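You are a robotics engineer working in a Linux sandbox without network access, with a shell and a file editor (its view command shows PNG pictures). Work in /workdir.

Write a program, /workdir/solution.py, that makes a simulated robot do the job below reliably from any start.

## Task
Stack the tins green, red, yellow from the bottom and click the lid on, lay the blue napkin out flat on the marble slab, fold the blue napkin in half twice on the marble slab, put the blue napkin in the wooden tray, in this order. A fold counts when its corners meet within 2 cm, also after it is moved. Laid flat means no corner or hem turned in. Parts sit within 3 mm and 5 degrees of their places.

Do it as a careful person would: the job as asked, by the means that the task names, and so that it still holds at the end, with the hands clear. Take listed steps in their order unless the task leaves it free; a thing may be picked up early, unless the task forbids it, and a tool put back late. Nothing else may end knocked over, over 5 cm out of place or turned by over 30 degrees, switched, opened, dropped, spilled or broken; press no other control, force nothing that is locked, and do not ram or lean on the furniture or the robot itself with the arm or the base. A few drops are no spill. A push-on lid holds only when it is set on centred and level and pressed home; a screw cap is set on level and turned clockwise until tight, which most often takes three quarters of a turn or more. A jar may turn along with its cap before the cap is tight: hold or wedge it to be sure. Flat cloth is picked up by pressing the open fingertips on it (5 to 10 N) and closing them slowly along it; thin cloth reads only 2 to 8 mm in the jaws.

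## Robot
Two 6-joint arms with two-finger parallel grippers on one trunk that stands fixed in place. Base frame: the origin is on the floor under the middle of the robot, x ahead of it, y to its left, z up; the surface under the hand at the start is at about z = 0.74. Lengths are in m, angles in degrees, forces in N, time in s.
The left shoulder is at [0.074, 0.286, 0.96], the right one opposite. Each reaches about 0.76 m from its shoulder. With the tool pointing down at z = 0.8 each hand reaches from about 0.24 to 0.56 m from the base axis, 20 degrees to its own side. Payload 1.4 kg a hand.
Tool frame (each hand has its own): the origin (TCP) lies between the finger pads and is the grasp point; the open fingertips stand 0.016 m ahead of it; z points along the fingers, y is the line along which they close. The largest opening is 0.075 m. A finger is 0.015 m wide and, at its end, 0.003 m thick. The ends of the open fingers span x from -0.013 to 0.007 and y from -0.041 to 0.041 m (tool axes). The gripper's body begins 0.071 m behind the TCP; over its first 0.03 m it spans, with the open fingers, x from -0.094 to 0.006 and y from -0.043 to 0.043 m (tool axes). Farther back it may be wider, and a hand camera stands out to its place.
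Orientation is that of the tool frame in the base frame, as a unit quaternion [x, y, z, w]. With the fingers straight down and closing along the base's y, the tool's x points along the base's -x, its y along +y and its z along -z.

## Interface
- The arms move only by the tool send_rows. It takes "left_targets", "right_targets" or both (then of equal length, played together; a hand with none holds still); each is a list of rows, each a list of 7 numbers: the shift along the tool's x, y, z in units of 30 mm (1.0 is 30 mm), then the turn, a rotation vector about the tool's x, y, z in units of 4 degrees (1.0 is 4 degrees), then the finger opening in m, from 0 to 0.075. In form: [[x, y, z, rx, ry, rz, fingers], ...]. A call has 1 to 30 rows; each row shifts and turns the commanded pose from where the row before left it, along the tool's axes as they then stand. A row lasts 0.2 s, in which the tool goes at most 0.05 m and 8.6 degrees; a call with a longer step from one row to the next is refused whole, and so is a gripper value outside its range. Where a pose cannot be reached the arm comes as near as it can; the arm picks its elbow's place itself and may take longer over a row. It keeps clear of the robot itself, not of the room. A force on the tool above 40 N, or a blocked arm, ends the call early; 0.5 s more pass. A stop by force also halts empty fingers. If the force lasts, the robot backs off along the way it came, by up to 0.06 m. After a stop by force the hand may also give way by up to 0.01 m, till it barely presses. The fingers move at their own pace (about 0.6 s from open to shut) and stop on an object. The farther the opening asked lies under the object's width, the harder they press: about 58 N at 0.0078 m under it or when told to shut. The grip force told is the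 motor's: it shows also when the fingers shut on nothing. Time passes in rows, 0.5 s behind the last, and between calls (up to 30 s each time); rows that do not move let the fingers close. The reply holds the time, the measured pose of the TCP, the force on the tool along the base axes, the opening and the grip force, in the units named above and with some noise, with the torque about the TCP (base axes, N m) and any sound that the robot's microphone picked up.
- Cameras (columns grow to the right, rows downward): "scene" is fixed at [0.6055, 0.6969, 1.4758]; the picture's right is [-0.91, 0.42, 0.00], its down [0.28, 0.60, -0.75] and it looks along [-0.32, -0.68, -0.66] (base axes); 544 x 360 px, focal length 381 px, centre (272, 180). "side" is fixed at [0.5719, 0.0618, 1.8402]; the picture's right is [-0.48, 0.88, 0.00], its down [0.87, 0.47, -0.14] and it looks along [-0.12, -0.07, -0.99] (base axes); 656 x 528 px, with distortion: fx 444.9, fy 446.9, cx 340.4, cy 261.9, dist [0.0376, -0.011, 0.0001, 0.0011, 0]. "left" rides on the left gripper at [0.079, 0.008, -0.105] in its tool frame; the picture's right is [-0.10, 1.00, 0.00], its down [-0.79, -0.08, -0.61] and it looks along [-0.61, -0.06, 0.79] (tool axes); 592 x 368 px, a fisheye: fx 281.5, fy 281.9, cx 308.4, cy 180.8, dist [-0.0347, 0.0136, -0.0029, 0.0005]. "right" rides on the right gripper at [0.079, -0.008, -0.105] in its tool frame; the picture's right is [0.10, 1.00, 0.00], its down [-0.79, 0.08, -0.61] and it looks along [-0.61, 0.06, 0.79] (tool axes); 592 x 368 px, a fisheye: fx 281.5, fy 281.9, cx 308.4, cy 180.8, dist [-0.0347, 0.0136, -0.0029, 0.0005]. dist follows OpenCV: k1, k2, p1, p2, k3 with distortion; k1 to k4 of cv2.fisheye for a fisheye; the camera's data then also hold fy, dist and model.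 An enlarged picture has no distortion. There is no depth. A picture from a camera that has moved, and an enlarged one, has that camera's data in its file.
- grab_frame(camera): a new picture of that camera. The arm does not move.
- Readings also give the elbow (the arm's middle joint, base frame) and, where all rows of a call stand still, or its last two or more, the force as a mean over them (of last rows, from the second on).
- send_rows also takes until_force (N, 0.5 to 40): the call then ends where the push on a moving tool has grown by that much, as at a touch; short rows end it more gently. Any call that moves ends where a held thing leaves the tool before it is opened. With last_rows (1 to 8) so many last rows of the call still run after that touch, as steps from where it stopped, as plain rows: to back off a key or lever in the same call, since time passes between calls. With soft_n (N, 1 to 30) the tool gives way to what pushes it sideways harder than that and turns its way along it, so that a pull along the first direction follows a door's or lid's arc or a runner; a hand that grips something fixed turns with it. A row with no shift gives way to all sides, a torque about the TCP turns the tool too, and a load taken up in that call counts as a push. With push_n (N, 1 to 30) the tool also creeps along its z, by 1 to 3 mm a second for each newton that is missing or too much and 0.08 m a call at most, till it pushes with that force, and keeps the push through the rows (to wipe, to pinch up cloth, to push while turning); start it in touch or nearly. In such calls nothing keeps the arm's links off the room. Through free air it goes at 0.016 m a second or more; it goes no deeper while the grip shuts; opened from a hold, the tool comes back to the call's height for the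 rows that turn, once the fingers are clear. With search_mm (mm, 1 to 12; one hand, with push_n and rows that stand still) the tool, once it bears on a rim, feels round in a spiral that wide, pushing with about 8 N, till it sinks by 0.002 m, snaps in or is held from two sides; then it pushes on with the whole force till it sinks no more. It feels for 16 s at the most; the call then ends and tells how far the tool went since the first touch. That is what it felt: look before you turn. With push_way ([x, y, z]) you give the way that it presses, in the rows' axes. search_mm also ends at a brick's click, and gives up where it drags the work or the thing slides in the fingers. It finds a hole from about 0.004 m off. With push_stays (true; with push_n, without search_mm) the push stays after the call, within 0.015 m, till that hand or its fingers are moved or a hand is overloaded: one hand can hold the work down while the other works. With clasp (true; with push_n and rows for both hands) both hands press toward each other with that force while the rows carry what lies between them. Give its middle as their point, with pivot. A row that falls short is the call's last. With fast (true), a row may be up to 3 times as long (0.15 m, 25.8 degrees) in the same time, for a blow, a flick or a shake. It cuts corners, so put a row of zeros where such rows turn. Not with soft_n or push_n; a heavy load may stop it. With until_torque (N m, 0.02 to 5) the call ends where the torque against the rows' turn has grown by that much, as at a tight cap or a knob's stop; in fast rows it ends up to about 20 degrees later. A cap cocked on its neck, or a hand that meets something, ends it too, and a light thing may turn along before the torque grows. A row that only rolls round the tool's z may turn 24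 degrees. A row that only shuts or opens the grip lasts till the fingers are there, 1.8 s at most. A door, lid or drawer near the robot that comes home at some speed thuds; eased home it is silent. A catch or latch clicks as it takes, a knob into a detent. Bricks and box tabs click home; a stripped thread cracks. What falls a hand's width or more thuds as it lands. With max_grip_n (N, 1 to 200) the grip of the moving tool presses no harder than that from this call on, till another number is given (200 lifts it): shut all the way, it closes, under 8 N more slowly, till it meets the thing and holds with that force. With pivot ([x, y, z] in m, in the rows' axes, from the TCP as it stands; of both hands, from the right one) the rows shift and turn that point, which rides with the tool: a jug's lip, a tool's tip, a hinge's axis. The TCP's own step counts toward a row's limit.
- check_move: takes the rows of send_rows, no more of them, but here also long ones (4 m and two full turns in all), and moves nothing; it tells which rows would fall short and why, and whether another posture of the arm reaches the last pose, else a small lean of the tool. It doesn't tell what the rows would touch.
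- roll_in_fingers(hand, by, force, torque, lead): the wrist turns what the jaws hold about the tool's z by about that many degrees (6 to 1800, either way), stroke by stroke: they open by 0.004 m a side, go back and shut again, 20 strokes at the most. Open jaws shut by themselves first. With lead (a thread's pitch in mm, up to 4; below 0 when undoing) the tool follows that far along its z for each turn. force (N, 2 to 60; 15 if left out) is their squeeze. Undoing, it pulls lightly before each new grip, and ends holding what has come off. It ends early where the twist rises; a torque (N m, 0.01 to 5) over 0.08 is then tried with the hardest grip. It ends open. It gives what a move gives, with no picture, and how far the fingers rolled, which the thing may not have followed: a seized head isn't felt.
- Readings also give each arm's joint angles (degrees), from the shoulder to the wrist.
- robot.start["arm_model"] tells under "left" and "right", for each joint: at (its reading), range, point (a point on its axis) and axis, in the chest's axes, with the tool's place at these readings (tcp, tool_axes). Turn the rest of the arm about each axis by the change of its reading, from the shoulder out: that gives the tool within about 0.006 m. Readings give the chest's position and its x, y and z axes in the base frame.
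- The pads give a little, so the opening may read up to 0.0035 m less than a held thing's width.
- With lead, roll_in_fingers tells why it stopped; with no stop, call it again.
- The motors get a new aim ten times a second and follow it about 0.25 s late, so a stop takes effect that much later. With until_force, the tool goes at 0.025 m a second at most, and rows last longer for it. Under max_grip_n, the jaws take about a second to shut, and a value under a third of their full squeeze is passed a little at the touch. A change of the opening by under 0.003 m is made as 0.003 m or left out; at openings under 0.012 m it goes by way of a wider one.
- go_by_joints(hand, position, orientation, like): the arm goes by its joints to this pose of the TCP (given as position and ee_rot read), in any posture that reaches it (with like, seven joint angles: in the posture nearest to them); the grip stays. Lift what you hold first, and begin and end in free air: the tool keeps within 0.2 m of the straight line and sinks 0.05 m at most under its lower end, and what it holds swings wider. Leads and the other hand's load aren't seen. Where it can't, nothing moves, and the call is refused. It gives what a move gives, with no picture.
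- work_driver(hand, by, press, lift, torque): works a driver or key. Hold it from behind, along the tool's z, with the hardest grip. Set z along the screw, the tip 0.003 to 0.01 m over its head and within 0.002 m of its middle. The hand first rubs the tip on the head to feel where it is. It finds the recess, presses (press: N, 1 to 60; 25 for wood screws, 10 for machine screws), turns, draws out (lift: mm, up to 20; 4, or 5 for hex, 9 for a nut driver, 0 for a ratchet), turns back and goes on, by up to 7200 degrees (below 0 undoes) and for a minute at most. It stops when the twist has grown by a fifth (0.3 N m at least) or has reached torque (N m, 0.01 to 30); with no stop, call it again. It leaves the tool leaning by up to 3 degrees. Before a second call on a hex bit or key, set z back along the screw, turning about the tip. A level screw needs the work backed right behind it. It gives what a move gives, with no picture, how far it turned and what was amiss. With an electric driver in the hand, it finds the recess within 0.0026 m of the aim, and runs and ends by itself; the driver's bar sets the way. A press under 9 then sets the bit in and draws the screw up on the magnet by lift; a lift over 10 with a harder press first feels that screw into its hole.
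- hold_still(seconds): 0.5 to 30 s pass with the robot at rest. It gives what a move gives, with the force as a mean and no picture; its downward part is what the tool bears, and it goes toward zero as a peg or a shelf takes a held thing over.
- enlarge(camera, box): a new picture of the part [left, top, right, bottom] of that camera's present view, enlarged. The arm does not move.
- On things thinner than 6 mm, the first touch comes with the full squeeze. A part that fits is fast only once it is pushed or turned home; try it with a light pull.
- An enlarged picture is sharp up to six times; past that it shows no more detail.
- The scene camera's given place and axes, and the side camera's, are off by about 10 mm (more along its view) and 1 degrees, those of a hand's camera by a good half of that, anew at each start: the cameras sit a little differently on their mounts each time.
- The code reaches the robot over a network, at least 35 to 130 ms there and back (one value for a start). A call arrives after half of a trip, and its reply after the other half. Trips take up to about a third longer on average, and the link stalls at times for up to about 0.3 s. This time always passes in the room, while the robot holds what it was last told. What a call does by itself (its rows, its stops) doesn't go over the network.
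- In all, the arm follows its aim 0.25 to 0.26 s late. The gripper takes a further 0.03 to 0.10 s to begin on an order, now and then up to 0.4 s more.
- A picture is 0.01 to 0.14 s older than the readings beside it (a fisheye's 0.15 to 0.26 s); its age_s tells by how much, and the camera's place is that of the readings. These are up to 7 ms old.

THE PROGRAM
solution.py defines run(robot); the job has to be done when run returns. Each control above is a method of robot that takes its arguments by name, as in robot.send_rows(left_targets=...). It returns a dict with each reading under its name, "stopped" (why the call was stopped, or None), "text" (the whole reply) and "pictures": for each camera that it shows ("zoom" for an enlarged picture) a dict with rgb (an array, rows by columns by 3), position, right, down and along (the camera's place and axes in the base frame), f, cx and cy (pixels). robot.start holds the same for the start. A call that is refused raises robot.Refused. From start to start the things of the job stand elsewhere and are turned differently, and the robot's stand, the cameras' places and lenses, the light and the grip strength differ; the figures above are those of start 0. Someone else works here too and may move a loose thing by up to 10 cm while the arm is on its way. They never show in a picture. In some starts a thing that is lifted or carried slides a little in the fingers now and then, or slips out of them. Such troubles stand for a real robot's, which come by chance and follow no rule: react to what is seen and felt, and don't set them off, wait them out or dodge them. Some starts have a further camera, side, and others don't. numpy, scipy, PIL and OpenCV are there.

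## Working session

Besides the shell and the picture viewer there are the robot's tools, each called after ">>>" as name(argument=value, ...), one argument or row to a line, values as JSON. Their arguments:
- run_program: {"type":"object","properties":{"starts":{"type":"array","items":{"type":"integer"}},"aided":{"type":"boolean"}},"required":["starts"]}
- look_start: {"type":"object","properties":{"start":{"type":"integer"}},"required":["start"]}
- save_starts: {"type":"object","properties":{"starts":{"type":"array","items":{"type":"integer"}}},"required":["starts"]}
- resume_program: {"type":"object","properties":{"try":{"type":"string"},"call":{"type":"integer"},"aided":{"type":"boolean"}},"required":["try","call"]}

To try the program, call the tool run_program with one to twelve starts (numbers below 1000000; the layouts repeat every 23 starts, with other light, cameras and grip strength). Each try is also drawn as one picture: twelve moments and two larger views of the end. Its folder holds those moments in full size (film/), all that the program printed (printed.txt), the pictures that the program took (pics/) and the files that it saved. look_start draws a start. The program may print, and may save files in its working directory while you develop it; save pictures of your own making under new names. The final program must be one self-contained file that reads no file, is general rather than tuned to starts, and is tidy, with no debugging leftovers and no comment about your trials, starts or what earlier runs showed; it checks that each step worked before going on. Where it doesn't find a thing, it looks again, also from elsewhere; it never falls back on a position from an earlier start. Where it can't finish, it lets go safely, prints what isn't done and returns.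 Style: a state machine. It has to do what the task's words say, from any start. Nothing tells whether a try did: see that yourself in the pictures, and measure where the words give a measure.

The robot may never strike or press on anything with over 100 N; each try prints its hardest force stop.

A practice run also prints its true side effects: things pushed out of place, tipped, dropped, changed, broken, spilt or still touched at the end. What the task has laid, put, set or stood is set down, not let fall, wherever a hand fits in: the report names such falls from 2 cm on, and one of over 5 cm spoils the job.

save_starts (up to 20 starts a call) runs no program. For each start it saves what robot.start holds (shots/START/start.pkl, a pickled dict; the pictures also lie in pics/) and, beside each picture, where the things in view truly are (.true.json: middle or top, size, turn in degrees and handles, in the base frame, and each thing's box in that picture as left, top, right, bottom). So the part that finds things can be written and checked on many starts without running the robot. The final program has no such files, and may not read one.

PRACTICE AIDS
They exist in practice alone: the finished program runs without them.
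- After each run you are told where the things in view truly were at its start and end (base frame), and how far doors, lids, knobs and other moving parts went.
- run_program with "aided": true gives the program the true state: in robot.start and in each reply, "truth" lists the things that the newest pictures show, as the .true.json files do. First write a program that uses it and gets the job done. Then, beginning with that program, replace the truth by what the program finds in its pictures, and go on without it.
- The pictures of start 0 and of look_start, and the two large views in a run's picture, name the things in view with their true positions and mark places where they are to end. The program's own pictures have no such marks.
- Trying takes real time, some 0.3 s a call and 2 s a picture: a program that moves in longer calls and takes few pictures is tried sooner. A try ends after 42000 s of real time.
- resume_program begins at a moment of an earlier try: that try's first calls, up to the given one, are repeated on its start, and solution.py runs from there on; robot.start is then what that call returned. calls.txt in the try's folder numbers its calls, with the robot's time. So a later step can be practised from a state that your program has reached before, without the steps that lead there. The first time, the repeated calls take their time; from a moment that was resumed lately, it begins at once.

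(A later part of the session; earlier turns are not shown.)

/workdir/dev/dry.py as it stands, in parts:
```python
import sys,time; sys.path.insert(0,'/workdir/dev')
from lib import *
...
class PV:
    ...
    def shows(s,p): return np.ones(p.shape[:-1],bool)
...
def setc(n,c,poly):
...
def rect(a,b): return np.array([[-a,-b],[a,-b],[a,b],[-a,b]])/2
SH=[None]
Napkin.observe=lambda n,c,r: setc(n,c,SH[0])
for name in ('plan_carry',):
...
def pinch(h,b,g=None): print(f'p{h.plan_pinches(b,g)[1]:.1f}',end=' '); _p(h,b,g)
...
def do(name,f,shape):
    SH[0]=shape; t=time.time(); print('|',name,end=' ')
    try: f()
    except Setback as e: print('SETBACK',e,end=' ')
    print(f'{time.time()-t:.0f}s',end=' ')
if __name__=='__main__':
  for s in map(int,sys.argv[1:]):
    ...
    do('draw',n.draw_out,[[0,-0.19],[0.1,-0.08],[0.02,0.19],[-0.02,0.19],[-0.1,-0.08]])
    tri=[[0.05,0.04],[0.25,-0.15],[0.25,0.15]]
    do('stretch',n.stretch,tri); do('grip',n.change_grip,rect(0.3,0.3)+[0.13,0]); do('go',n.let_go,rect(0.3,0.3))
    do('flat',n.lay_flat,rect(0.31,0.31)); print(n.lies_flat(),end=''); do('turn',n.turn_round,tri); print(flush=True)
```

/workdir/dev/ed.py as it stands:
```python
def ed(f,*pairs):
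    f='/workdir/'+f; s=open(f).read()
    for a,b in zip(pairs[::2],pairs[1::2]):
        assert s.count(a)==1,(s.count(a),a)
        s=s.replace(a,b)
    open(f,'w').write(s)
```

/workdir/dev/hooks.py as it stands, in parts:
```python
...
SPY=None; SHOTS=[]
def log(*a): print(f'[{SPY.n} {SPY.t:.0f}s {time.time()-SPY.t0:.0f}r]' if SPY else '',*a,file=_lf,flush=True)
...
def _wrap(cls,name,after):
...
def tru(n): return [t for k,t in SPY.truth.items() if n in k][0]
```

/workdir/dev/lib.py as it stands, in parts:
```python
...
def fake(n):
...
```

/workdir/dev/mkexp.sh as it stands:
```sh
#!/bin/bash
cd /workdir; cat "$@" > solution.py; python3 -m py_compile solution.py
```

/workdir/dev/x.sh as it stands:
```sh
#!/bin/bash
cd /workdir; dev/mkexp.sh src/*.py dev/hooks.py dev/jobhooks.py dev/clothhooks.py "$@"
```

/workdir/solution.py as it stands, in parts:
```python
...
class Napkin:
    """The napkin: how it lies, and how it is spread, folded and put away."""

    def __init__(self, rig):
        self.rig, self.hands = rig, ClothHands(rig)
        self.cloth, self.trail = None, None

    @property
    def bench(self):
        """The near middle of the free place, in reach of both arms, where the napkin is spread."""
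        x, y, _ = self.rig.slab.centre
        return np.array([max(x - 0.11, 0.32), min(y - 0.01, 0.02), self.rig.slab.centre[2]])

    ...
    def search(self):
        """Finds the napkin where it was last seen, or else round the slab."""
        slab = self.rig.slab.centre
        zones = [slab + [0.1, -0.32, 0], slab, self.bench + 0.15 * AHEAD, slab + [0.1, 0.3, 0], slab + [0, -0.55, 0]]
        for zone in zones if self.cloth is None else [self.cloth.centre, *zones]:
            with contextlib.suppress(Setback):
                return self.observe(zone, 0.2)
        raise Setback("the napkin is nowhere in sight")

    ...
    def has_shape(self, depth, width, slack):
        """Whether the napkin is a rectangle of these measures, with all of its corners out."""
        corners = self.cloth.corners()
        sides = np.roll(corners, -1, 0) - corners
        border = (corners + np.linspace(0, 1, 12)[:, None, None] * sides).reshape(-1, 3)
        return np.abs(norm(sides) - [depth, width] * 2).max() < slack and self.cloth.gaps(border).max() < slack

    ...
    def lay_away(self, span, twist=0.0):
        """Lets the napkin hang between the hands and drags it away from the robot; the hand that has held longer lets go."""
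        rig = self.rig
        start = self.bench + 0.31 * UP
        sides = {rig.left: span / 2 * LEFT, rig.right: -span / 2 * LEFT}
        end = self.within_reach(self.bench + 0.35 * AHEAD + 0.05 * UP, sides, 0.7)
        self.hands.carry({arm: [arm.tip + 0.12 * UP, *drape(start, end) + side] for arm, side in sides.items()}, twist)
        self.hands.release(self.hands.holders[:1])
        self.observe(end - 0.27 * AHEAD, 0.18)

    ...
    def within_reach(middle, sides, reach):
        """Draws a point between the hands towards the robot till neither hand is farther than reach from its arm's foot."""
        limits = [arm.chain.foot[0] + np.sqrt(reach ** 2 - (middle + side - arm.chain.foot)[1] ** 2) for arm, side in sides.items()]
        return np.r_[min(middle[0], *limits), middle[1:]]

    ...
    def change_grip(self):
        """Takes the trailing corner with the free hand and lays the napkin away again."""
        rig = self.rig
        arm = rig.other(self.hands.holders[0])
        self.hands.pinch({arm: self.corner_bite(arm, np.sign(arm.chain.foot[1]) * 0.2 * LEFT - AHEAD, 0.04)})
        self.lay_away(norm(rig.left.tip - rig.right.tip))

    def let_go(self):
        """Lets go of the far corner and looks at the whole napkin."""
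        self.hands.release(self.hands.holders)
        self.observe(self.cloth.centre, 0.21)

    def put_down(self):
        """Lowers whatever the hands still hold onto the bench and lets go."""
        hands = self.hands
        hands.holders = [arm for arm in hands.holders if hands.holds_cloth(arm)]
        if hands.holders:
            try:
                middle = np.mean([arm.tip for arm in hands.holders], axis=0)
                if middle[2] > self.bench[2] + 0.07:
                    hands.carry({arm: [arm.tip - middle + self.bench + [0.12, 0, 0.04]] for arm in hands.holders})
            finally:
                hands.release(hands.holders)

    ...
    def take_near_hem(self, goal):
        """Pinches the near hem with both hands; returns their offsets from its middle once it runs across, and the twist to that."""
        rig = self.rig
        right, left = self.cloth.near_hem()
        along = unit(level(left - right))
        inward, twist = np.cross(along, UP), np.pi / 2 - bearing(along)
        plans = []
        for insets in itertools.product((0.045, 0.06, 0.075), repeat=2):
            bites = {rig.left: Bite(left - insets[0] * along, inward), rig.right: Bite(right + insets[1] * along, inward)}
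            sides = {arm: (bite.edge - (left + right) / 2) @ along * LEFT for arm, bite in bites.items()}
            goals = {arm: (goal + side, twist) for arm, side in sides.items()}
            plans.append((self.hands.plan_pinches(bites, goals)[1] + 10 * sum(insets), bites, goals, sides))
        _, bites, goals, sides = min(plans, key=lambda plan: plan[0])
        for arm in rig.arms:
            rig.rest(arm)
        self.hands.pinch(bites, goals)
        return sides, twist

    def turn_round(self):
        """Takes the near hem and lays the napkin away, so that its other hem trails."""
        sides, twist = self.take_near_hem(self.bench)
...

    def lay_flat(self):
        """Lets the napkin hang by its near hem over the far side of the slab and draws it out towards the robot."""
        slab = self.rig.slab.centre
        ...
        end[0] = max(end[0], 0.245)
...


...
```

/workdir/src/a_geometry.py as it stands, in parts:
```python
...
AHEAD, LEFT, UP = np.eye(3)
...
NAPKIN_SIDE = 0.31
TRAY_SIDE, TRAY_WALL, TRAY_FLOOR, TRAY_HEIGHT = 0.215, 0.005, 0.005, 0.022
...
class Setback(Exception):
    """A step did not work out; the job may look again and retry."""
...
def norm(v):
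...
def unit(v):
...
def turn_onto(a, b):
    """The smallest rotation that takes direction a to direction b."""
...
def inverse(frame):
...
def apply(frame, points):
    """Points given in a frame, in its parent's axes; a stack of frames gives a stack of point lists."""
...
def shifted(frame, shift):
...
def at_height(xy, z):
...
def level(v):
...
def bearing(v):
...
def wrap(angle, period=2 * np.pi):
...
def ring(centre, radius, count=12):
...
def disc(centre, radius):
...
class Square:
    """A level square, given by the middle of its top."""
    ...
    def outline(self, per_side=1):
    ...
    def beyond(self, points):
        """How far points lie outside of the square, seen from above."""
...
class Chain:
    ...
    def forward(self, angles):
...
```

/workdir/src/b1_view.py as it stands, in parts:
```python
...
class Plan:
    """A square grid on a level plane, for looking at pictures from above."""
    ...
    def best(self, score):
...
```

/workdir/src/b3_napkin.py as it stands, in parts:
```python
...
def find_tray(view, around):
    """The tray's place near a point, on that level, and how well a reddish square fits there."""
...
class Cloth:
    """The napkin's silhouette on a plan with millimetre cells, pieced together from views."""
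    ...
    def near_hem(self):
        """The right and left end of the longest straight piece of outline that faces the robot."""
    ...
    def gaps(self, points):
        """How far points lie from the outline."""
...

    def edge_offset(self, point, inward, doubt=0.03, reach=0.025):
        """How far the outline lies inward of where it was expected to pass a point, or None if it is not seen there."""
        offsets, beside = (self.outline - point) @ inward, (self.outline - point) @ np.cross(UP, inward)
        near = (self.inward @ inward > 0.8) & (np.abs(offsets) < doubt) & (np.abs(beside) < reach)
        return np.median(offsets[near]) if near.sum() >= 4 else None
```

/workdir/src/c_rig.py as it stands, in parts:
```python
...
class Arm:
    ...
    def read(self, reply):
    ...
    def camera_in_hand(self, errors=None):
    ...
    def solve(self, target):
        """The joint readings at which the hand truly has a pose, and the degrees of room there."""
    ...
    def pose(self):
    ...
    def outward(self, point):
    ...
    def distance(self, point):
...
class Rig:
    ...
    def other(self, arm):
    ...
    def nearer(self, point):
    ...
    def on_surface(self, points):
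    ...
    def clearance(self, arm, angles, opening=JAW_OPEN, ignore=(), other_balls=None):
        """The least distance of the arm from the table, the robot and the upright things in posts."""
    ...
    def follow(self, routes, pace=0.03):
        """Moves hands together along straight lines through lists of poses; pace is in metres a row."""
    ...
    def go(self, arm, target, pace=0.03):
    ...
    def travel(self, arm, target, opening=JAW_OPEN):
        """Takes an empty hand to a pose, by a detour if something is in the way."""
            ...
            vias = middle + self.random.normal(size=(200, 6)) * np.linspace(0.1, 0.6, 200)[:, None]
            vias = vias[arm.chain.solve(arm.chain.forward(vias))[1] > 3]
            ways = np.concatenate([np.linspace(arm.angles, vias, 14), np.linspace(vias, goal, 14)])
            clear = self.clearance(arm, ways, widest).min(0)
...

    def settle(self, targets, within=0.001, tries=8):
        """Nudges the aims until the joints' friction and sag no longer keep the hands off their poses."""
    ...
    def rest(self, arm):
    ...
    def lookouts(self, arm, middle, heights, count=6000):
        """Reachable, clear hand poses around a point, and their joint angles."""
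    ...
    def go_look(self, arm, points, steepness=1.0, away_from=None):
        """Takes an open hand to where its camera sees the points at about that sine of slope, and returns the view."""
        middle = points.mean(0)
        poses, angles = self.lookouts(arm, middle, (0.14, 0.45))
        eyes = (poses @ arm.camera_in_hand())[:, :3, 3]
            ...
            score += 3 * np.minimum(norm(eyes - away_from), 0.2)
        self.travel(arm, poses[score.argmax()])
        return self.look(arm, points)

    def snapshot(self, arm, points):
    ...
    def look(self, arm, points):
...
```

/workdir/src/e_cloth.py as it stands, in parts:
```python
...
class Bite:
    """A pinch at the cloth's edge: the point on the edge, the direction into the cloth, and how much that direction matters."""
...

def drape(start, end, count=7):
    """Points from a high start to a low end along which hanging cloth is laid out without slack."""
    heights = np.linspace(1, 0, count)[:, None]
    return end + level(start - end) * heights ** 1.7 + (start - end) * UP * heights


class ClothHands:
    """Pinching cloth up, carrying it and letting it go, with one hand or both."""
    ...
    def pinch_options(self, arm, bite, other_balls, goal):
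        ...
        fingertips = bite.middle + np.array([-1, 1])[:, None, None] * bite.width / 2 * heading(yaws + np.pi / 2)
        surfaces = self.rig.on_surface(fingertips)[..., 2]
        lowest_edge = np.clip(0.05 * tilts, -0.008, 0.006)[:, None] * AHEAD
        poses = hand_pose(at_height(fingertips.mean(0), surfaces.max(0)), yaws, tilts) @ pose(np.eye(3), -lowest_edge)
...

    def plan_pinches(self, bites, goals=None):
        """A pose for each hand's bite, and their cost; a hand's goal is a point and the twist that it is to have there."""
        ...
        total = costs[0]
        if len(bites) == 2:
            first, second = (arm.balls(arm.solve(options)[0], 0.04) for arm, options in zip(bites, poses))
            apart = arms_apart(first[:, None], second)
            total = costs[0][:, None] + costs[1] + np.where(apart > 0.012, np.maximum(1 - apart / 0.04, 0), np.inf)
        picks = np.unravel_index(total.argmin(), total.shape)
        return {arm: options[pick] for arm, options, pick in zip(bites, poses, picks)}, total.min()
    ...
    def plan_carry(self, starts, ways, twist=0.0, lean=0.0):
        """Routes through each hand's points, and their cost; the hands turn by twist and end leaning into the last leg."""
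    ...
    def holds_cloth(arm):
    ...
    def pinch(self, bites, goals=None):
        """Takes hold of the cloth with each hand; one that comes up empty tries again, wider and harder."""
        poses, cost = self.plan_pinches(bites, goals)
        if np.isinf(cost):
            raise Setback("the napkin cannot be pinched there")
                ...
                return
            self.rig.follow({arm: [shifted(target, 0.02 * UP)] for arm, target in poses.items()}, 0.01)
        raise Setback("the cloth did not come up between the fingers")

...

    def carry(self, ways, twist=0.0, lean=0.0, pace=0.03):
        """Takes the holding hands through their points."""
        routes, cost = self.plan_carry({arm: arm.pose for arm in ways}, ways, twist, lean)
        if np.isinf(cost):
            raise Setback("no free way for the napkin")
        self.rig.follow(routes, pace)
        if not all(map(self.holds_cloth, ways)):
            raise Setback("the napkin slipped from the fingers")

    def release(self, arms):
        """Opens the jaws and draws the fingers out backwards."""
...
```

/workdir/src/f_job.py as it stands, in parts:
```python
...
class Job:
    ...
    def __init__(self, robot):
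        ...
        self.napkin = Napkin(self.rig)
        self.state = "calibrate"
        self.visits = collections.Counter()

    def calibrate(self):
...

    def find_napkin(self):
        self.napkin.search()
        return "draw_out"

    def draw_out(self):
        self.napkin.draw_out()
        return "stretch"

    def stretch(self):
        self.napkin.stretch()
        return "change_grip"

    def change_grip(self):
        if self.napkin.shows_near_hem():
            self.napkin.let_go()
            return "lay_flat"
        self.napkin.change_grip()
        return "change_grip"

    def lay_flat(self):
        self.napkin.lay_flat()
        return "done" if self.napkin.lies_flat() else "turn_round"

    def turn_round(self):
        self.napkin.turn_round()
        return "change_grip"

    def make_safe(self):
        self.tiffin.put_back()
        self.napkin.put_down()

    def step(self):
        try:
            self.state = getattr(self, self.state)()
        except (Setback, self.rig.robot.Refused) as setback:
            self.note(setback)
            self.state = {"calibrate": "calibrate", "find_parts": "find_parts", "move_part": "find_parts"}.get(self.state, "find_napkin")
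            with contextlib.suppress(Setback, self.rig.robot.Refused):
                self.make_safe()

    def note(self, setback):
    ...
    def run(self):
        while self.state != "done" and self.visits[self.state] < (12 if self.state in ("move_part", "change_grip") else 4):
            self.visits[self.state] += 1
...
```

View /workdir/view/v.png

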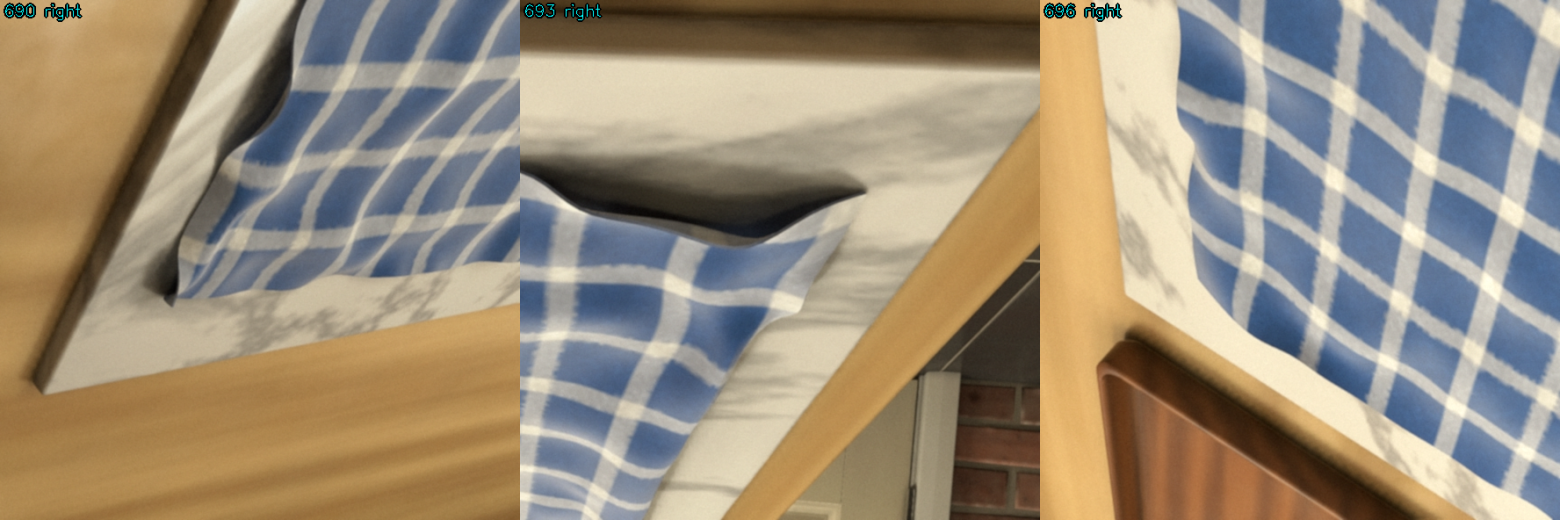

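```bash
cd /workdir && cat > /tmp/e.py <<'EOF'
import sys; sys.path.insert(0,'/workdir/dev')
from ed import ed
ed('src/c_rig.py',
'''            vias = vias[arm.chain.solve(arm.chain.forward(vias))[1] > 3]
''','''            vias, room = arm.chain.solve(arm.chain.forward(vias))
            vias = vias[room > 3]
''',
'''        middle = points.mean(0)
        poses, angles = self.lookouts(arm, middle, (0.14, 0.45))''','''        poses, angles = self.lookouts(arm, points.mean(0), (0.14, 0.45))''',
'''        self.travel(arm, poses[score.argmax()])
        return self.look(arm, points)
''','''        best = np.argsort(-score)[:30]
        direct = self.clearance(arm, np.linspace(arm.angles, angles[best], 12)[2:]).min(0) > 0.025
        for choice in best[np.argsort(-score[best] - 0.3 * direct)][::10]:
            with contextlib.suppress(Setback):
                self.travel(arm, poses[choice])
                return self.look(arm, points)
        raise Setback(f"the {arm.name} arm cannot get to where it would see")
''')
ed('src/e_cloth.py',
'''def drape(start, end, count=7):
    """Points from a high start to a low end along which hanging cloth is laid out without slack."""
    heights = np.linspace(1, 0, count)[:, None]
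    return end + level(start - end) * heights ** 1.7 + (start - end) * UP * heights
''','''def drape(start, end, curve=1.25):
    """Points from a high start to a low end along which hanging cloth is laid out without slack."""
    heights = np.linspace(1, 0, 7)[:, None]
    return end + level(start - end) * heights ** curve + (start - end) * UP * heights
''',
'''        surfaces = self.rig.on_surface(fingertips)[..., 2]
''','''        surfaces = self.rig.on_surface(np.concatenate([fingertips + offset for offset in ring(0, 0.012, 4)]))[..., 2]
''',
'''            self.rig.follow({arm: [shifted(target, 0.02 * UP)] for arm, target in poses.items()}, 0.01)
        raise''','''        self.release(poses)
        raise''',
'''    def carry(self, ways, twist=0.0, lean=0.0, pace=0.03):
        """Takes the holding hands through their points."""
        routes, cost = self.plan_carry({arm: arm.pose for arm in ways}, ways, twist, lean)
        if np.isinf(cost):
            raise Setback("no free way for the napkin")
        self.rig.follow(routes, pace)
        if not all(map(self.holds_cloth, ways)):
            raise Setback("the napkin slipped from the fingers")
''','''    def carry(self, ways, twist=0.0, lean=0.0, pace=0.03, steer=None):
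        """Takes the holding hands through their points, pausing at the top; steer gives each a last correction."""
        routes, cost = self.plan_carry({arm: arm.pose for arm in ways}, ways, twist, lean)
        if np.isinf(cost):
            raise Setback("no free way for the napkin")
        heights = np.mean(list(routes.values()), axis=0)[:, 2, 3]
        pause = 1 + (heights.argmax() if steer is None else np.flatnonzero(heights > heights[-1] + 0.045)[-1])
        stops = sorted({0, 1 + heights.argmax(), pause, len(heights)})
        for first, last in zip(stops, stops[1:]):
            shifts = {arm: steer(arm) if steer and first == pause else 0 for arm in ways}
            self.rig.follow({arm: shifted(route[first:last], shifts[arm]) for arm, route in routes.items()}, pace)
            if not all(map(self.holds_cloth, ways)):
                raise Setback("the napkin slipped from the fingers")
        if steer:
            self.rig.settle({arm: shifted(route[-1], shifts[arm]) for arm, route in routes.items()}, 0.002, 2)
''')
EOF
python3 /tmp/e.py
cat > src/e_napkin.py <<'EOF'


# Ways of a pinched hem, as distance from the edge that it is to meet and height.
Z_FOLD = np.array([[-0.035, 0.305], [0, 0.285], [0.06, 0.255], [0.12, 0.2], [0.21, 0.09], [0.15, 0.11], [0.09, 0.085], [0.04, 0.025]])
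FLIP_FOLD = np.array([[0.27, 0.04], [0.235, 0.085], [0.17, 0.125], [0.105, 0.085], [0.068, 0.045], [0.044, 0.025]])


def within_reach(middle, sides, reach):
    """Draws a point between the hands towards the robot till neither hand is farther than reach from its arm's foot."""
    limits = [arm.chain.foot[0] + np.sqrt(reach ** 2 - (middle + side - arm.chain.foot)[1] ** 2) for arm, side in sides.items()]
    return np.r_[min(middle[0], *limits), middle[1:]]


class Napkin:
    """The napkin: how it lies, and how it is spread, folded and put away."""

    def __init__(self, rig):
        self.rig, self.hands = rig, ClothHands(rig)
        self.cloth, self.tray = None, None

    @property
    def bench(self):
        """The near middle of the free place, in reach of both arms, where the napkin is spread."""
        x, y, z = self.rig.slab.centre
        return np.array([max(x - 0.12, 0.31), min(y - 0.01, 0.02), z])

    # ------------------------------------------------------------ looking

    def ground(self, centre, reach):
        plan = Plan(centre, reach, 0.001)
        plan.points = self.rig.on_surface(plan.points)
        return plan

    def observe(self, centre, radius=0.21):
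        """Looks with a free hand till all of the napkin has been seen, but for the end that the other may hold."""
        rig, holders, views = self.rig, self.hands.holders, []
        arm = rig.other(holders[0]) if holders else rig.nearer(centre)
        if not holders:
            rig.rest(rig.other(arm))
        hidden = disc(centre, radius)
        while len(hidden) > 3 and len(views) < 4:
            views.append(rig.go_look(arm, rig.on_surface(np.r_[hidden, ring(centre, radius)])))
            self.cloth = Cloth(self.ground(centre, 0.3), views)
            centre, hidden = self.cloth.centre, self.cloth.hidden
            if holders:
                hidden = hidden[hidden[:, 0] < self.cloth.outline[:, 0].min() + 0.1]

    def search(self):
        """Finds the napkin where it was last seen, or else round the slab."""
        slab = self.rig.slab.centre
        zones = [slab + [0.1, -0.32, 0], slab, self.bench + 0.2 * AHEAD, slab + [0.1, 0.3, 0], slab + [0, -0.55, 0]]
        for zone in zones if self.cloth is None else [self.cloth.centre, *zones]:
            with contextlib.suppress(Setback):
                return self.observe(zone)
        raise Setback("the napkin is nowhere in sight")

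    def locate_tray(self):
        """Finds the tray where it was last seen, or else round the slab."""
        rig = self.rig
        zones = [rig.slab.centre + [x, y, 0] for x, y in ((0.1, 0.32), (0.2, 0.3), (0, 0.36), (0.1, -0.32))]
        for zone in zones if self.tray is None else [self.tray.centre, *zones]:
            zone = at_height(zone, rig.table + TRAY_HEIGHT)
            for _ in range(2):
                view = rig.go_look(rig.nearer(zone), disc(zone, 0.19))
                score, tray = find_tray(view, zone)
                if score > 0.55 and view.shows(tray.outline(4)).mean() > 0.8:
                    self.tray = tray
                    return
                zone = tray.centre if score > 0.3 else zone
        raise Setback("the wooden tray is not in sight")

    def drift(self, arm, edges):
        """How far edges of the napkin, each a point and its inward direction, have shifted as a holding hand sees them."""
        middle = np.mean([point for point, _ in edges], axis=0)
        with contextlib.suppress(Setback):
            cloth = Cloth(self.ground(middle, 0.15), [self.rig.look(arm, ring(middle, 0.11))])
            return sum(cloth.edge_offset(point, inward) * inward for point, inward in edges)
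        return np.zeros(3)

    def shows_near_hem(self):
        right, left = self.cloth.near_hem()
        return abs(norm(left - right) - NAPKIN_SIDE) < 0.04 and self.cloth.share > 0.45

    def has_shape(self, depth, width, slack):
        """Whether the napkin is a rectangle of these measures, with all of its corners out."""
        corners = self.cloth.corners()
        sides = np.roll(corners, -1, 0) - corners
        border = (corners + np.linspace(0, 1, 12)[:, None, None] * sides).reshape(-1, 3)
        return np.abs(norm(sides) - [depth, width] * 2).max() < slack and self.cloth.gaps(border).max() < slack

    def lies_flat(self):
        return self.has_shape(0.304, 0.304, 0.014) and self.rig.slab.beyond(self.cloth.outline).max() < 0.002

    def is_halved(self):
        return self.has_shape(0.152, 0.308, 0.025)

    def is_quartered(self):
        return self.has_shape(0.154, 0.154, 0.025)

    def is_in_tray(self):
        return self.tray is not None and self.tray.beyond(self.cloth.outline).max() < 0

    # ------------------------------------------------------------ spreading

    def corner_bite(self, arm, ranking, offset, side=np.zeros(3)):
        """A bite in the arm's reach about offset from the best ranked point of the outline, on a hem and to one side if possible."""
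        cloth = self.cloth
        spokes = cloth.outline - cloth.outline[np.argmax(ranking)]
        costs = (50 * np.abs(norm(spokes) - offset) - cloth.hemness - unit(spokes) @ side
                 + 30 * np.maximum(arm.distance(cloth.outline) - 0.6, 0))
        options = [(costs[i], Bite(cloth.outline[i], cloth.inward[i], 0.7)) for i in np.argsort(costs)[:60:4]]
        return min(options, key=lambda option: option[0] + self.hands.plan_pinches({arm: option[1]})[1])[1]

    def draw_out(self):
        """Lets the napkin hang from one hand and drags it out across the bench, so that a corner trails on the right."""
        rig, spokes = self.rig, self.cloth.outline - self.cloth.centre
        ranking = norm(spokes) - 0.6 * spokes @ AHEAD
        arm = rig.nearer(self.cloth.outline[ranking.argmax()] - 0.1 * LEFT)
        rig.rest(rig.other(arm))
        end = self.bench + [0.08, 0.13, 0.025]
        start = at_height(end - 0.6 * LEFT, rig.table + 0.42)
        start[1] = max(start[1], arm.chain.foot[1] - 0.57)
        self.hands.pinch({arm: self.corner_bite(arm, ranking, 0.04)})
        self.hands.carry({arm: [arm.tip + 0.15 * UP, *drape(start, end)]})
        self.hands.release([arm])
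        self.observe(end - 0.17 * LEFT)

    def lay_away(self, span, depth, twist=0.0):
        """Lets the napkin hang between the hands and drags it away from the robot; the hand that has held longer lets go."""
        rig = self.rig
        sides = {rig.left: span / 2 * LEFT, rig.right: -span / 2 * LEFT}
        end = within_reach(self.bench + 1.1 * depth * AHEAD + 0.045 * UP, sides, 0.7)
        way = drape(self.bench + depth * UP, end)
        self.hands.carry({arm: [arm.tip + 0.12 * UP, *way + side] for arm, side in sides.items()}, twist)
        self.hands.release(self.hands.holders[:1])
        self.observe(end - 0.6 * depth * AHEAD)

    def stretch(self, offset):
        """Takes the drawn-out napkin by both ends, the right one offset from its corner, and lays it away."""
        left, right = self.rig.arms
        ranking = self.cloth.outline @ LEFT
        self.hands.pinch({left: self.corner_bite(left, ranking, 0.02), right: self.corner_bite(right, -ranking, offset)})
        self.lay_away(norm(left.tip - right.tip), 0.26)

    def change_grip(self):
        """Takes the trailing corner with the free hand and lays the napkin away again."""
        holder = self.hands.holders[0]
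        arm = self.rig.other(holder)
        side = np.sign(arm.chain.foot[1]) * LEFT
        self.hands.pinch({arm: self.corner_bite(arm, self.cloth.outline @ (0.35 * side - AHEAD), 0.045, side)})
        self.lay_away(norm(arm.tip - holder.tip) + 0.01, 0.31)

    def let_go(self):
        """Lets go of the far corner and looks at the whole napkin."""
        self.hands.release(self.hands.holders)
        self.observe(self.cloth.centre)

    def put_down(self):
        """Lowers whatever the hands still hold onto the bench and lets go."""
        hands = self.hands
        hands.holders = [arm for arm in hands.holders if hands.holds_cloth(arm)]
        if hands.holders:
            try:
                middle = np.mean([arm.tip for arm in hands.holders], axis=0)
                if middle[2] > self.bench[2] + 0.07:
                    for arm in set(self.rig.arms) - set(hands.holders):
                        self.rig.rest(arm)
                    hands.carry({arm: [arm.tip - middle + self.bench + [0.12, 0, 0.04]] for arm in hands.holders})
            finally:
                hands.release(hands.holders)

    # ------------------------------------------------------------ laying flat and folding

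    def take_near_hem(self, goal):
        """Pinches the near hem with both hands; returns their offsets from its middle once it runs across, and the twist to that."""
        rig = self.rig
        right, left = self.cloth.near_hem()
        along = unit(level(left - right))
        inward, twist = np.cross(along, UP), np.pi / 2 - bearing(along)
        plans = []
        for insets in itertools.product((0.045, 0.06, 0.075), repeat=2):
            bites = {rig.left: Bite(left - insets[0] * along, inward), rig.right: Bite(right + insets[1] * along, inward)}
            sides = {arm: (bite.edge - (left + right) / 2) @ along * LEFT for arm, bite in bites.items()}
            goals = {arm: (goal + side, twist) for arm, side in sides.items()}
            plans.append((self.hands.plan_pinches(bites, goals)[1] + 10 * sum(insets), bites, goals, sides))
        _, bites, goals, sides = min(plans, key=lambda plan: plan[0])
        self.hands.pinch(bites, goals)
        return sides, twist

    def turn_round(self):
        """Takes the near hem and lays the napkin away, so that its other hem trails."""
        sides, twist = self.take_near_hem(self.bench)
        self.lay_away(np.ptp([side[1] for side in sides.values()]), 0.31, twist)

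    def lay_flat(self):
        """Lets the napkin hang by its near hem over the far side of the slab and draws it out towards the robot."""
        slab = self.rig.slab.centre
        end = slab - (NAPKIN_SIDE / 2 - 0.03) * AHEAD + 0.028 * UP
        end[0] = max(end[0], 0.245)
        sides, twist = self.take_near_hem(end)
        way = drape(within_reach(slab + 0.22 * AHEAD + 0.30 * UP, sides, 0.74), end, 1.7)
        self.hands.carry({arm: [arm.tip + 0.14 * UP, *way + side] for arm, side in sides.items()}, twist, 0.9, 0.02)
        self.hands.release(sides)
        self.observe(slab, 0.23)

    def fold_once(self):
        """Lets the napkin hang by its near hem, lays the lower half away from the robot and the upper half back over it."""
        hem = self.rig.slab.centre - 0.12 * AHEAD
        hem[0] = max(hem[0], 0.27)
        sides, twist = self.take_near_hem(hem)
        way = hem + Z_FOLD @ [AHEAD, UP]
        self.hands.carry({arm: [arm.tip + [0.06, 0, 0.14], *way + side] for arm, side in sides.items()}, twist, 0.9, 0.02,
                         lambda arm: self.drift(arm, [(hem + sides[arm], AHEAD)]))
        self.hands.release(sides)
        self.observe(hem + NAPKIN_SIDE / 4 * AHEAD, 0.2)

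    def fold_twice(self):
        """Turns the left end of the halved napkin over onto the right one."""
        rig = self.rig
        near_right, far_right, far_left, near_left = self.cloth.corners()
        start, goal = near_left + 0.06 * unit(far_left - near_left), near_right + 0.06 * unit(far_right - near_right)
        back = unit(start - goal)
        bite = Bite(start, -back, depth=0.032)
        for arm in rig.arms:
            rig.rest(arm)
        arm = min(rig.arms, key=lambda arm: self.hands.plan_pinches({arm: bite})[1] + 5 * arm.distance(goal))
        edges = [(goal, back), (near_right + 0.04 * back, np.cross(back, UP))]
        self.hands.pinch({arm: bite})
        self.hands.carry({arm: goal + FLIP_FOLD @ [back, UP]}, 0.0, 0.9, 0.02, lambda arm: self.drift(arm, edges))
        self.hands.release([arm])
        self.observe((near_right + far_right) / 2 + NAPKIN_SIDE / 4 * back, 0.14)

    def put_away(self):
        """Takes the packet by the edge that faces the tray and draws it in over the rim."""
        rig, tray = self.rig, self.tray
        onward = max(tray.outward(np.arange(4)), key=lambda out: out @ (tray.centre - rig.slab.centre))
        corners = self.cloth.corners()
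        edge = max((corners + np.roll(corners, 1, 0)) / 2, key=lambda middle: middle @ onward)
        bite, arm = Bite(edge, unit(corners.mean(0) - edge), depth=0.034), rig.nearer(tray.centre)
        end = at_height(tray.centre + (norm(corners.mean(0) - edge) - bite.depth) * onward, rig.table + TRAY_FLOOR + 0.025)
        twist = wrap(bearing(onward) - bearing(-bite.inward))
        rig.rest(rig.other(arm))
        self.hands.pinch({arm: bite}, {arm: (end, twist)})
        way = end + np.array([[-0.24, 0.025], [-0.15, 0.04], [-0.05, 0.04], [0, 0]]) @ [onward, UP]
        way = way[(way - arm.tip) @ onward >= min((end - arm.tip) @ onward, 0)]
        self.hands.carry({arm: [arm.tip + 0.03 * UP + 0.01 * onward, *way]}, twist, 0.7, 0.015)
        self.hands.release([arm])
        self.observe(tray.centre, 0.16)
EOF
python3 - <<'EOF'
import sys; sys.path.insert(0,'/workdir/dev')
from ed import ed
ed('src/b3_napkin.py','doubt=0.03, reach=0.025','doubt=0.045, reach=0.025','to pass a point, or None if it is not seen there."""','to pass a point; zero if it is not seen there."""','>= 4 else None','>= 4 else 0.0')
ed('src/e_cloth.py','''        poses, cost = self.plan_pinches(bites, goals)
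''','''        if len(bites) == 2:
            for arm in bites:
                self.rig.rest(arm)
        poses, cost = self.plan_pinches(bites, goals)
''')
s=open('/workdir/src/f_job.py').read()
a=s.index('    def find_napkin'); b=s.index('    def make_safe')
s=s[:a]+'''    def find_napkin(self):
        self.napkin.search()
        return self.next_for_napkin("lay_flat" if self.napkin.shows_near_hem() else "draw_out")

    def next_for_napkin(self, otherwise):
        """The state that follows from how the napkin lies; a fold only counts after the step before it did."""
        napkin, folds, self.folds = self.napkin, self.folds, None
        if napkin.lies_flat():
            self.folds = 0
            return "fold_once"
        if folds in (0, 1) and napkin.is_halved():
            self.folds = 1
            return "fold_twice"
        if folds in (1, 2) and napkin.is_quartered():
            self.folds = 2
            return "done" if napkin.is_in_tray() else "put_away"
        return otherwise

    def draw_out(self):
        self.napkin.draw_out()
        return "stretch"

    def stretch(self):
        self.napkin.stretch(0.07 if self.visits["stretch"] % 3 else 0.02)
        self.regrips = 0
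        return "change_grip"

    def change_grip(self):
        if self.napkin.shows_near_hem() or self.regrips == 2:
            self.napkin.let_go()
            return "lay_flat" if self.napkin.shows_near_hem() else "draw_out"
        self.regrips += 1
        self.napkin.change_grip()
        return "change_grip"

    def lay_flat(self):
        self.napkin.lay_flat()
        return self.next_for_napkin("turn_round" if self.napkin.cloth.share > 0.75 else "draw_out")

    def turn_round(self):
        self.napkin.turn_round()
        self.napkin.let_go()
        return "lay_flat"

    def fold_once(self):
        self.napkin.fold_once()
        return self.next_for_napkin("lay_flat")

    def fold_twice(self):
        self.napkin.fold_twice()
        return self.next_for_napkin("draw_out")

    def put_away(self):
        self.napkin.locate_tray()
        self.napkin.put_away()
        return self.next_for_napkin("done")

'''+s[b:]
s=s.replace('''        self.state = "calibrate"
''','''        self.state = "calibrate"
        self.folds, self.regrips = None, 0
''')
open('/workdir/src/f_job.py','w').write(s)
ed('dev/dry.py',"Napkin.observe=lambda n,c,r: setc(n,c,SH[0])","Napkin.observe=lambda n,c,r=0: setc(n,c,SH[0])\nNapkin.drift=lambda n,a,e: print('d',a.name[0],[(np.degrees(np.arctan2(l[:2],l[2]))).round().tolist() for l in apply(inverse(a.pose@a.camera_in_hand()),[p for p,_ in e])],end=' ') or np.zeros(3)",
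"do('stretch',n.stretch,tri)","do('stretch',lambda:n.stretch(0.07),tri)","tri=[[0.05,0.04],[0.25,-0.15],[0.25,0.15]]","tri=[[-0.04,0.04],[0.15,-0.15],[0.15,0.15]]","+[0.13,0])","+[0.05,0])",
"do('turn',n.turn_round,tri);","do('f1',n.fold_once,rect(0.155,0.31)); do('f2',n.fold_twice,rect(0.155,0.155)); n.tray=Square(at_height(T['wooden tray']['centre'],0.762),0.05,TRAY_SIDE); do('put',n.put_away,rect(0.155,0.155));","    print(f'{time.time()-t:.0f}s',end=' ')\n","")
EOF
(OMP_NUM_THREADS=1 python3 dev/dry.py 0 1 4 5 7 9 > /tmp/a & OMP_NUM_THREADS=1 python3 dev/dry.py 10 11 13 16 17 18 > /tmp/b; wait); cat /tmp/a /tmp/b | sed 's/\.0\([],]\)/\1/g'
```

```text
0 [ 0.46 -0.06] | draw p0.0 c1.1 | stretch p0.3 c1.4 | grip p0.1 c2.0 | go | flat p0.2 c2.5 True| f1 p0.5 c1.3 d l [[-42, -11]] d r [[38, -1]] | f2 p0.1 c0.7 d r [[-40, -17], [-36, -38]] | put p0.1 c0.5 
1 [ 0.41 -0.01] | draw p0.0 c0.8 | stretch p0.1 c1.3 | grip p0.0 c1.6 | go | flat p0.2 c2.4 True| f1 p0.4 c1.3 d l [[-42, -7]] d r [[39, -1]] | f2 p0.2 c1.0 d r [[-40, -17], [-35, -38]] | put p0.0 c0.5 
4 [0.36 0.14] | draw p0.0 c0.8 | stretch p0.0 c1.5 | grip p0.0 c1.3 | go | flat p0.2 c2.8 True| f1 p4.3 c1.9 d l [[40, -35]] d r [[44, -35]] | f2 p0.0 c1.0 d l [[-32, 2], [-34, -19]] | put p0.0 c0.9 
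5 [0.41 0.19] | draw p0.0 c1.0 | stretch p0.0 c1.5 | grip p0.0 c1.3 | go | flat p0.2 c2.9 True| f1 p0.6 c1.3 d l [[43, -10]] d r [[37, -1]] | f2 p0.0 c0.9 d l [[-32, 1], [-35, -20]] | put p0.0 c1.3 
7 [0.46 0.29] | draw p0.5 c0.7 | stretch p0.0 c1.8 | grip p0.0 c1.9 | go | flat p0.2 c2.7 True| f1 p0.7 c1.3 d l [[-44, 7]] d r [[41, 6]] | f2 p0.0 c0.6 d l [[-38, -10], [-33, -31]] | put p0.0 c2.1 
9 [ 0.36 -0.06] | draw p0.0 c1.2 | stretch p0.2 c0.9 | grip p0.0 c1.8 | go | flat p0.2 c2.9 True| f1 p3.9 c1.7 d l [[-39, -26]] d r [[-47, -30]] | f2 p0.1 c0.7 d r [[-40, -19], [-31, -38]] | put p0.0 c0.5 
10 [0.41 0.29] | draw p0.1 c0.8 | stretch p0.0 c1.5 | grip p0.0 c1.3 | go | flat p0.2 c2.9 True| f1 p0.3 c1.4 d l [[44, -15]] d r [[43, 3]] | f2 p0.0 c0.6 d l [[-37, -7], [-33, -28]] | put p0.0 c1.8 
11 [0.36 0.24] | draw p0.0 c0.9 | stretch p0.0 c1.5 | grip p0.3 c1.3 | go | flat p0.2 c3.1 True| f1 p5.0 c1.5 d l [[-46, -23]] d r [[-40, -42]] | f2 p0.0 c0.7 d l [[-37, -7], [-34, -29]] | put p0.0 c1.2 
13 [0.46 0.04] | draw p0.0 c1.0 | stretch p0.4 c1.4 | grip p0.0 c2.0 | go | flat p0.2 c2.3 True| f1 p0.2 c1.1 d l [[-40, -3]] d r [[39, -1]] | f2 p0.5 c1.2 d r [[-44, -23], [-43, -45]] | put p0.0 c0.8 
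16 [ 0.51 -0.01] | draw p0.0 c1.1 | stretch p0.3 c2.4 | grip p0.1 c2.4 | go | flat p0.1 c2.8 True| f1 p0.4 c1.2 d l [[-41, -6]] d r [[40, -2]] | f2 p0.3 c1.0 d r [[-44, -24], [-41, -45]] Traceback (most recent call last):
  File "/workdir/dev/dry.py", line 43, in <module>
    do('flat',n.lay_flat,rect(0.31,0.31)); print(n.lies_flat(),end=''); do('f1',n.fold_once,rect(0.155,0.31)); do('f2',n.fold_twice,rect(0.155,0.155)); n.tray=Square(at_height(T['wooden tray']['centre'],0.762),0.05,TRAY_SIDE); do('put',n.put_away,rect(0.155,0.155)); print(flush=True)
                                                                                                                                                                                ~^^^^^^^^^^^^^^^
KeyError: 'wooden tray'
```

```bash
cd /workdir && sed -i "s/at_height(T\['wooden tray'\]\['centre'\],0.762)/at_height(T.get('wooden tray',dict(centre=rig.slab.centre+[0.15,0.32,0]))['centre'],0.762)/" dev/dry.py && sed -i 's/twist, 0.9, 0.02,$/twist, 0.7, 0.02,/; s/0.0, 0.9, 0.02, lambda/0.0, 0.7, 0.02, lambda/' src/e_napkin.py && python3 dev/dry.py 16 17 18 | sed 's/\.0\([],]\)/\1/g; s/.*True//' ; python3 - <<'EOF'
import sys; sys.path.insert(0,'/workdir/dev')
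from dry import *
rig,T=fake(4); H=ClothHands(rig)
def desc(p): return f"yaw {np.degrees(bearing(-(turn_onto(p[:3, 2], -UP) @ p[:3, 0]))):.0f} z {p[:3,2].round(2)}"
for y in (-0.06,0.04,0.14,0.24):
  rig.slab.centre[1]=y; rig.posts['lid'][0][1]=rig.posts['knob'][0][1]=y+0.25
  for x in (0.205,0.215,0.225,0.235):
    P,c=H.plan_pinches({rig.left:Bite(np.array([x,y+0.105,0.75]),AHEAD),rig.right:Bite(np.array([x,y-0.105,0.75]),AHEAD)}); print(y,x,round(c,1),[desc(p) for p in P.values()])
EOF
```

```text
| f1 p0.4 c1.2 d l [[-43, -7]] d r [[39, -9]] | f2 p0.3 c0.8 d r [[-42, -27], [-37, -46]] | put p0.1 c1.7 
| f1 p0.4 c1.4 d l [[-38, -13]] d r [[42, 1]] | f2 p0.1 c0.5 d r [[-38, -19], [-33, -38]] | put p0.4 c0.9 
| f1 p4.0 c1.4 d l [[-35, -23]] d r [[-41, -33]] | f2 p0.0 c1.2 d l [[-31, -16], [-28, -34]] | put p0.0 c0.4 
-0.06 0.205 4.0 ['yaw -59 z [-0.21  0.35 -0.91]', 'yaw -63 z [-0.19  0.36 -0.91]']
-0.06 0.215 2.9 ['yaw -57 z [-0.17  0.26 -0.95]', 'yaw -65 z [-0.13  0.28 -0.95]']
-0.06 0.225 1.8 ['yaw -80 z [ 0.02 -0.1  -0.99]', 'yaw -66 z [-0.12  0.28 -0.95]']
-0.06 0.235 0.8 ['yaw -78 z [ 0.  0. -1.]', 'yaw 92 z [-0.02  0.5  -0.87]']
0.04 0.205 4.1 ['yaw -61 z [-0.2   0.36 -0.91]', 'yaw -55 z [-0.23  0.33 -0.91]']
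0.04 0.215 3.0 ['yaw -59 z [-0.16  0.27 -0.95]', 'yaw -57 z [-0.17  0.26 -0.95]']
0.04 0.225 2.0 ['yaw -66 z [-0.13  0.28 -0.95]', 'yaw -59 z [-0.16  0.26 -0.95]']
0.04 0.235 0.8 ['yaw -80 z [ 0.  0. -1.]', 'yaw 92 z [-0.02  0.5  -0.87]']
0.14 0.205 4.9 ['yaw -60 z [-0.16  0.27 -0.95]', 'yaw -47 z [-0.28  0.3  -0.91]']
0.14 0.215 3.5 ['yaw 69 z [-0.04 -0.1  -0.99]', 'yaw 56 z [-0.17 -0.26 -0.95]']
0.14 0.225 2.3 ['yaw -66 z [-0.09  0.19 -0.98]', 'yaw 95 z [-0.04  0.5  -0.87]']
0.14 0.235 0.8 ['yaw -81 z [-0.02  0.1  -0.99]', 'yaw 93 z [-0.03  0.5  -0.87]']
0.24 0.205 5.3 ['yaw -64 z [-0.18  0.36 -0.91]', 'yaw -41 z [-0.3   0.27 -0.91]']
0.24 0.215 3.9 ['yaw 71 z [-0.03 -0.1  -0.99]', 'yaw 77 z [ 0.02  0.1  -0.99]']
0.24 0.225 2.2 ['yaw -74 z [-0.09  0.3  -0.95]', 'yaw 100 z [-0.12  0.66 -0.74]']
0.24 0.235 0.7 ['yaw -82 z [-0.01  0.1  -0.99]', 'yaw 91 z [-0.01  0.41 -0.91]']
```

```bash
cd /workdir && sed -i 's/max(end\[0\], 0.245)/max(end[0], 0.26)/; s/outline).max() < 0.002/outline).max() < 0.005/' src/e_napkin.py && sed -i 's/"change_grip") else 4)/"change_grip") else 7)/' src/f_job.py && cat >> dev/clothhooks.py <<'EOF'
def _shape(j,r,*a):
    c=j.napkin.cloth
    try:
        co=c.corners(); sides=np.roll(co,-1,0)-co; m=lambda x:(np.array(x)*1e3).round().astype(int).tolist()
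        s=['sides',m(norm(sides)),'cg',m(c.gaps(co)),'eg',m(c.gaps((co+np.linspace(0.1,.9,12)[:,None,None]*sides).reshape(-1,3)).max())]
        if 'blue napkin' in SPY.truth: tc=np.array(tru('blue napkin')['own_corners']); s+=['true',m(norm(np.roll(tc,-1,0)-tc)),m(norm(tc[:2]-tc[2:])),tru('blue napkin')['lies_open']]
        log('  SHAPE',j.state,'->',r,*s)
    except Exception as e: log('  SHAPE',e)
_wrap(Job,'next_for_napkin',_shape)
_wrap(Napkin,'drift',lambda n,r,a,e:log('  drift',a.name,(r*1e3).round()))
LIMIT=2400
def _lim(j,r):
    if time.time()-SPY.t0>LIMIT and j.folds is None: raise TimeoutError('dev limit')
_wrap(Job,'step',_lim)
EOF
dev/x.sh
```

```text
(no output)
```

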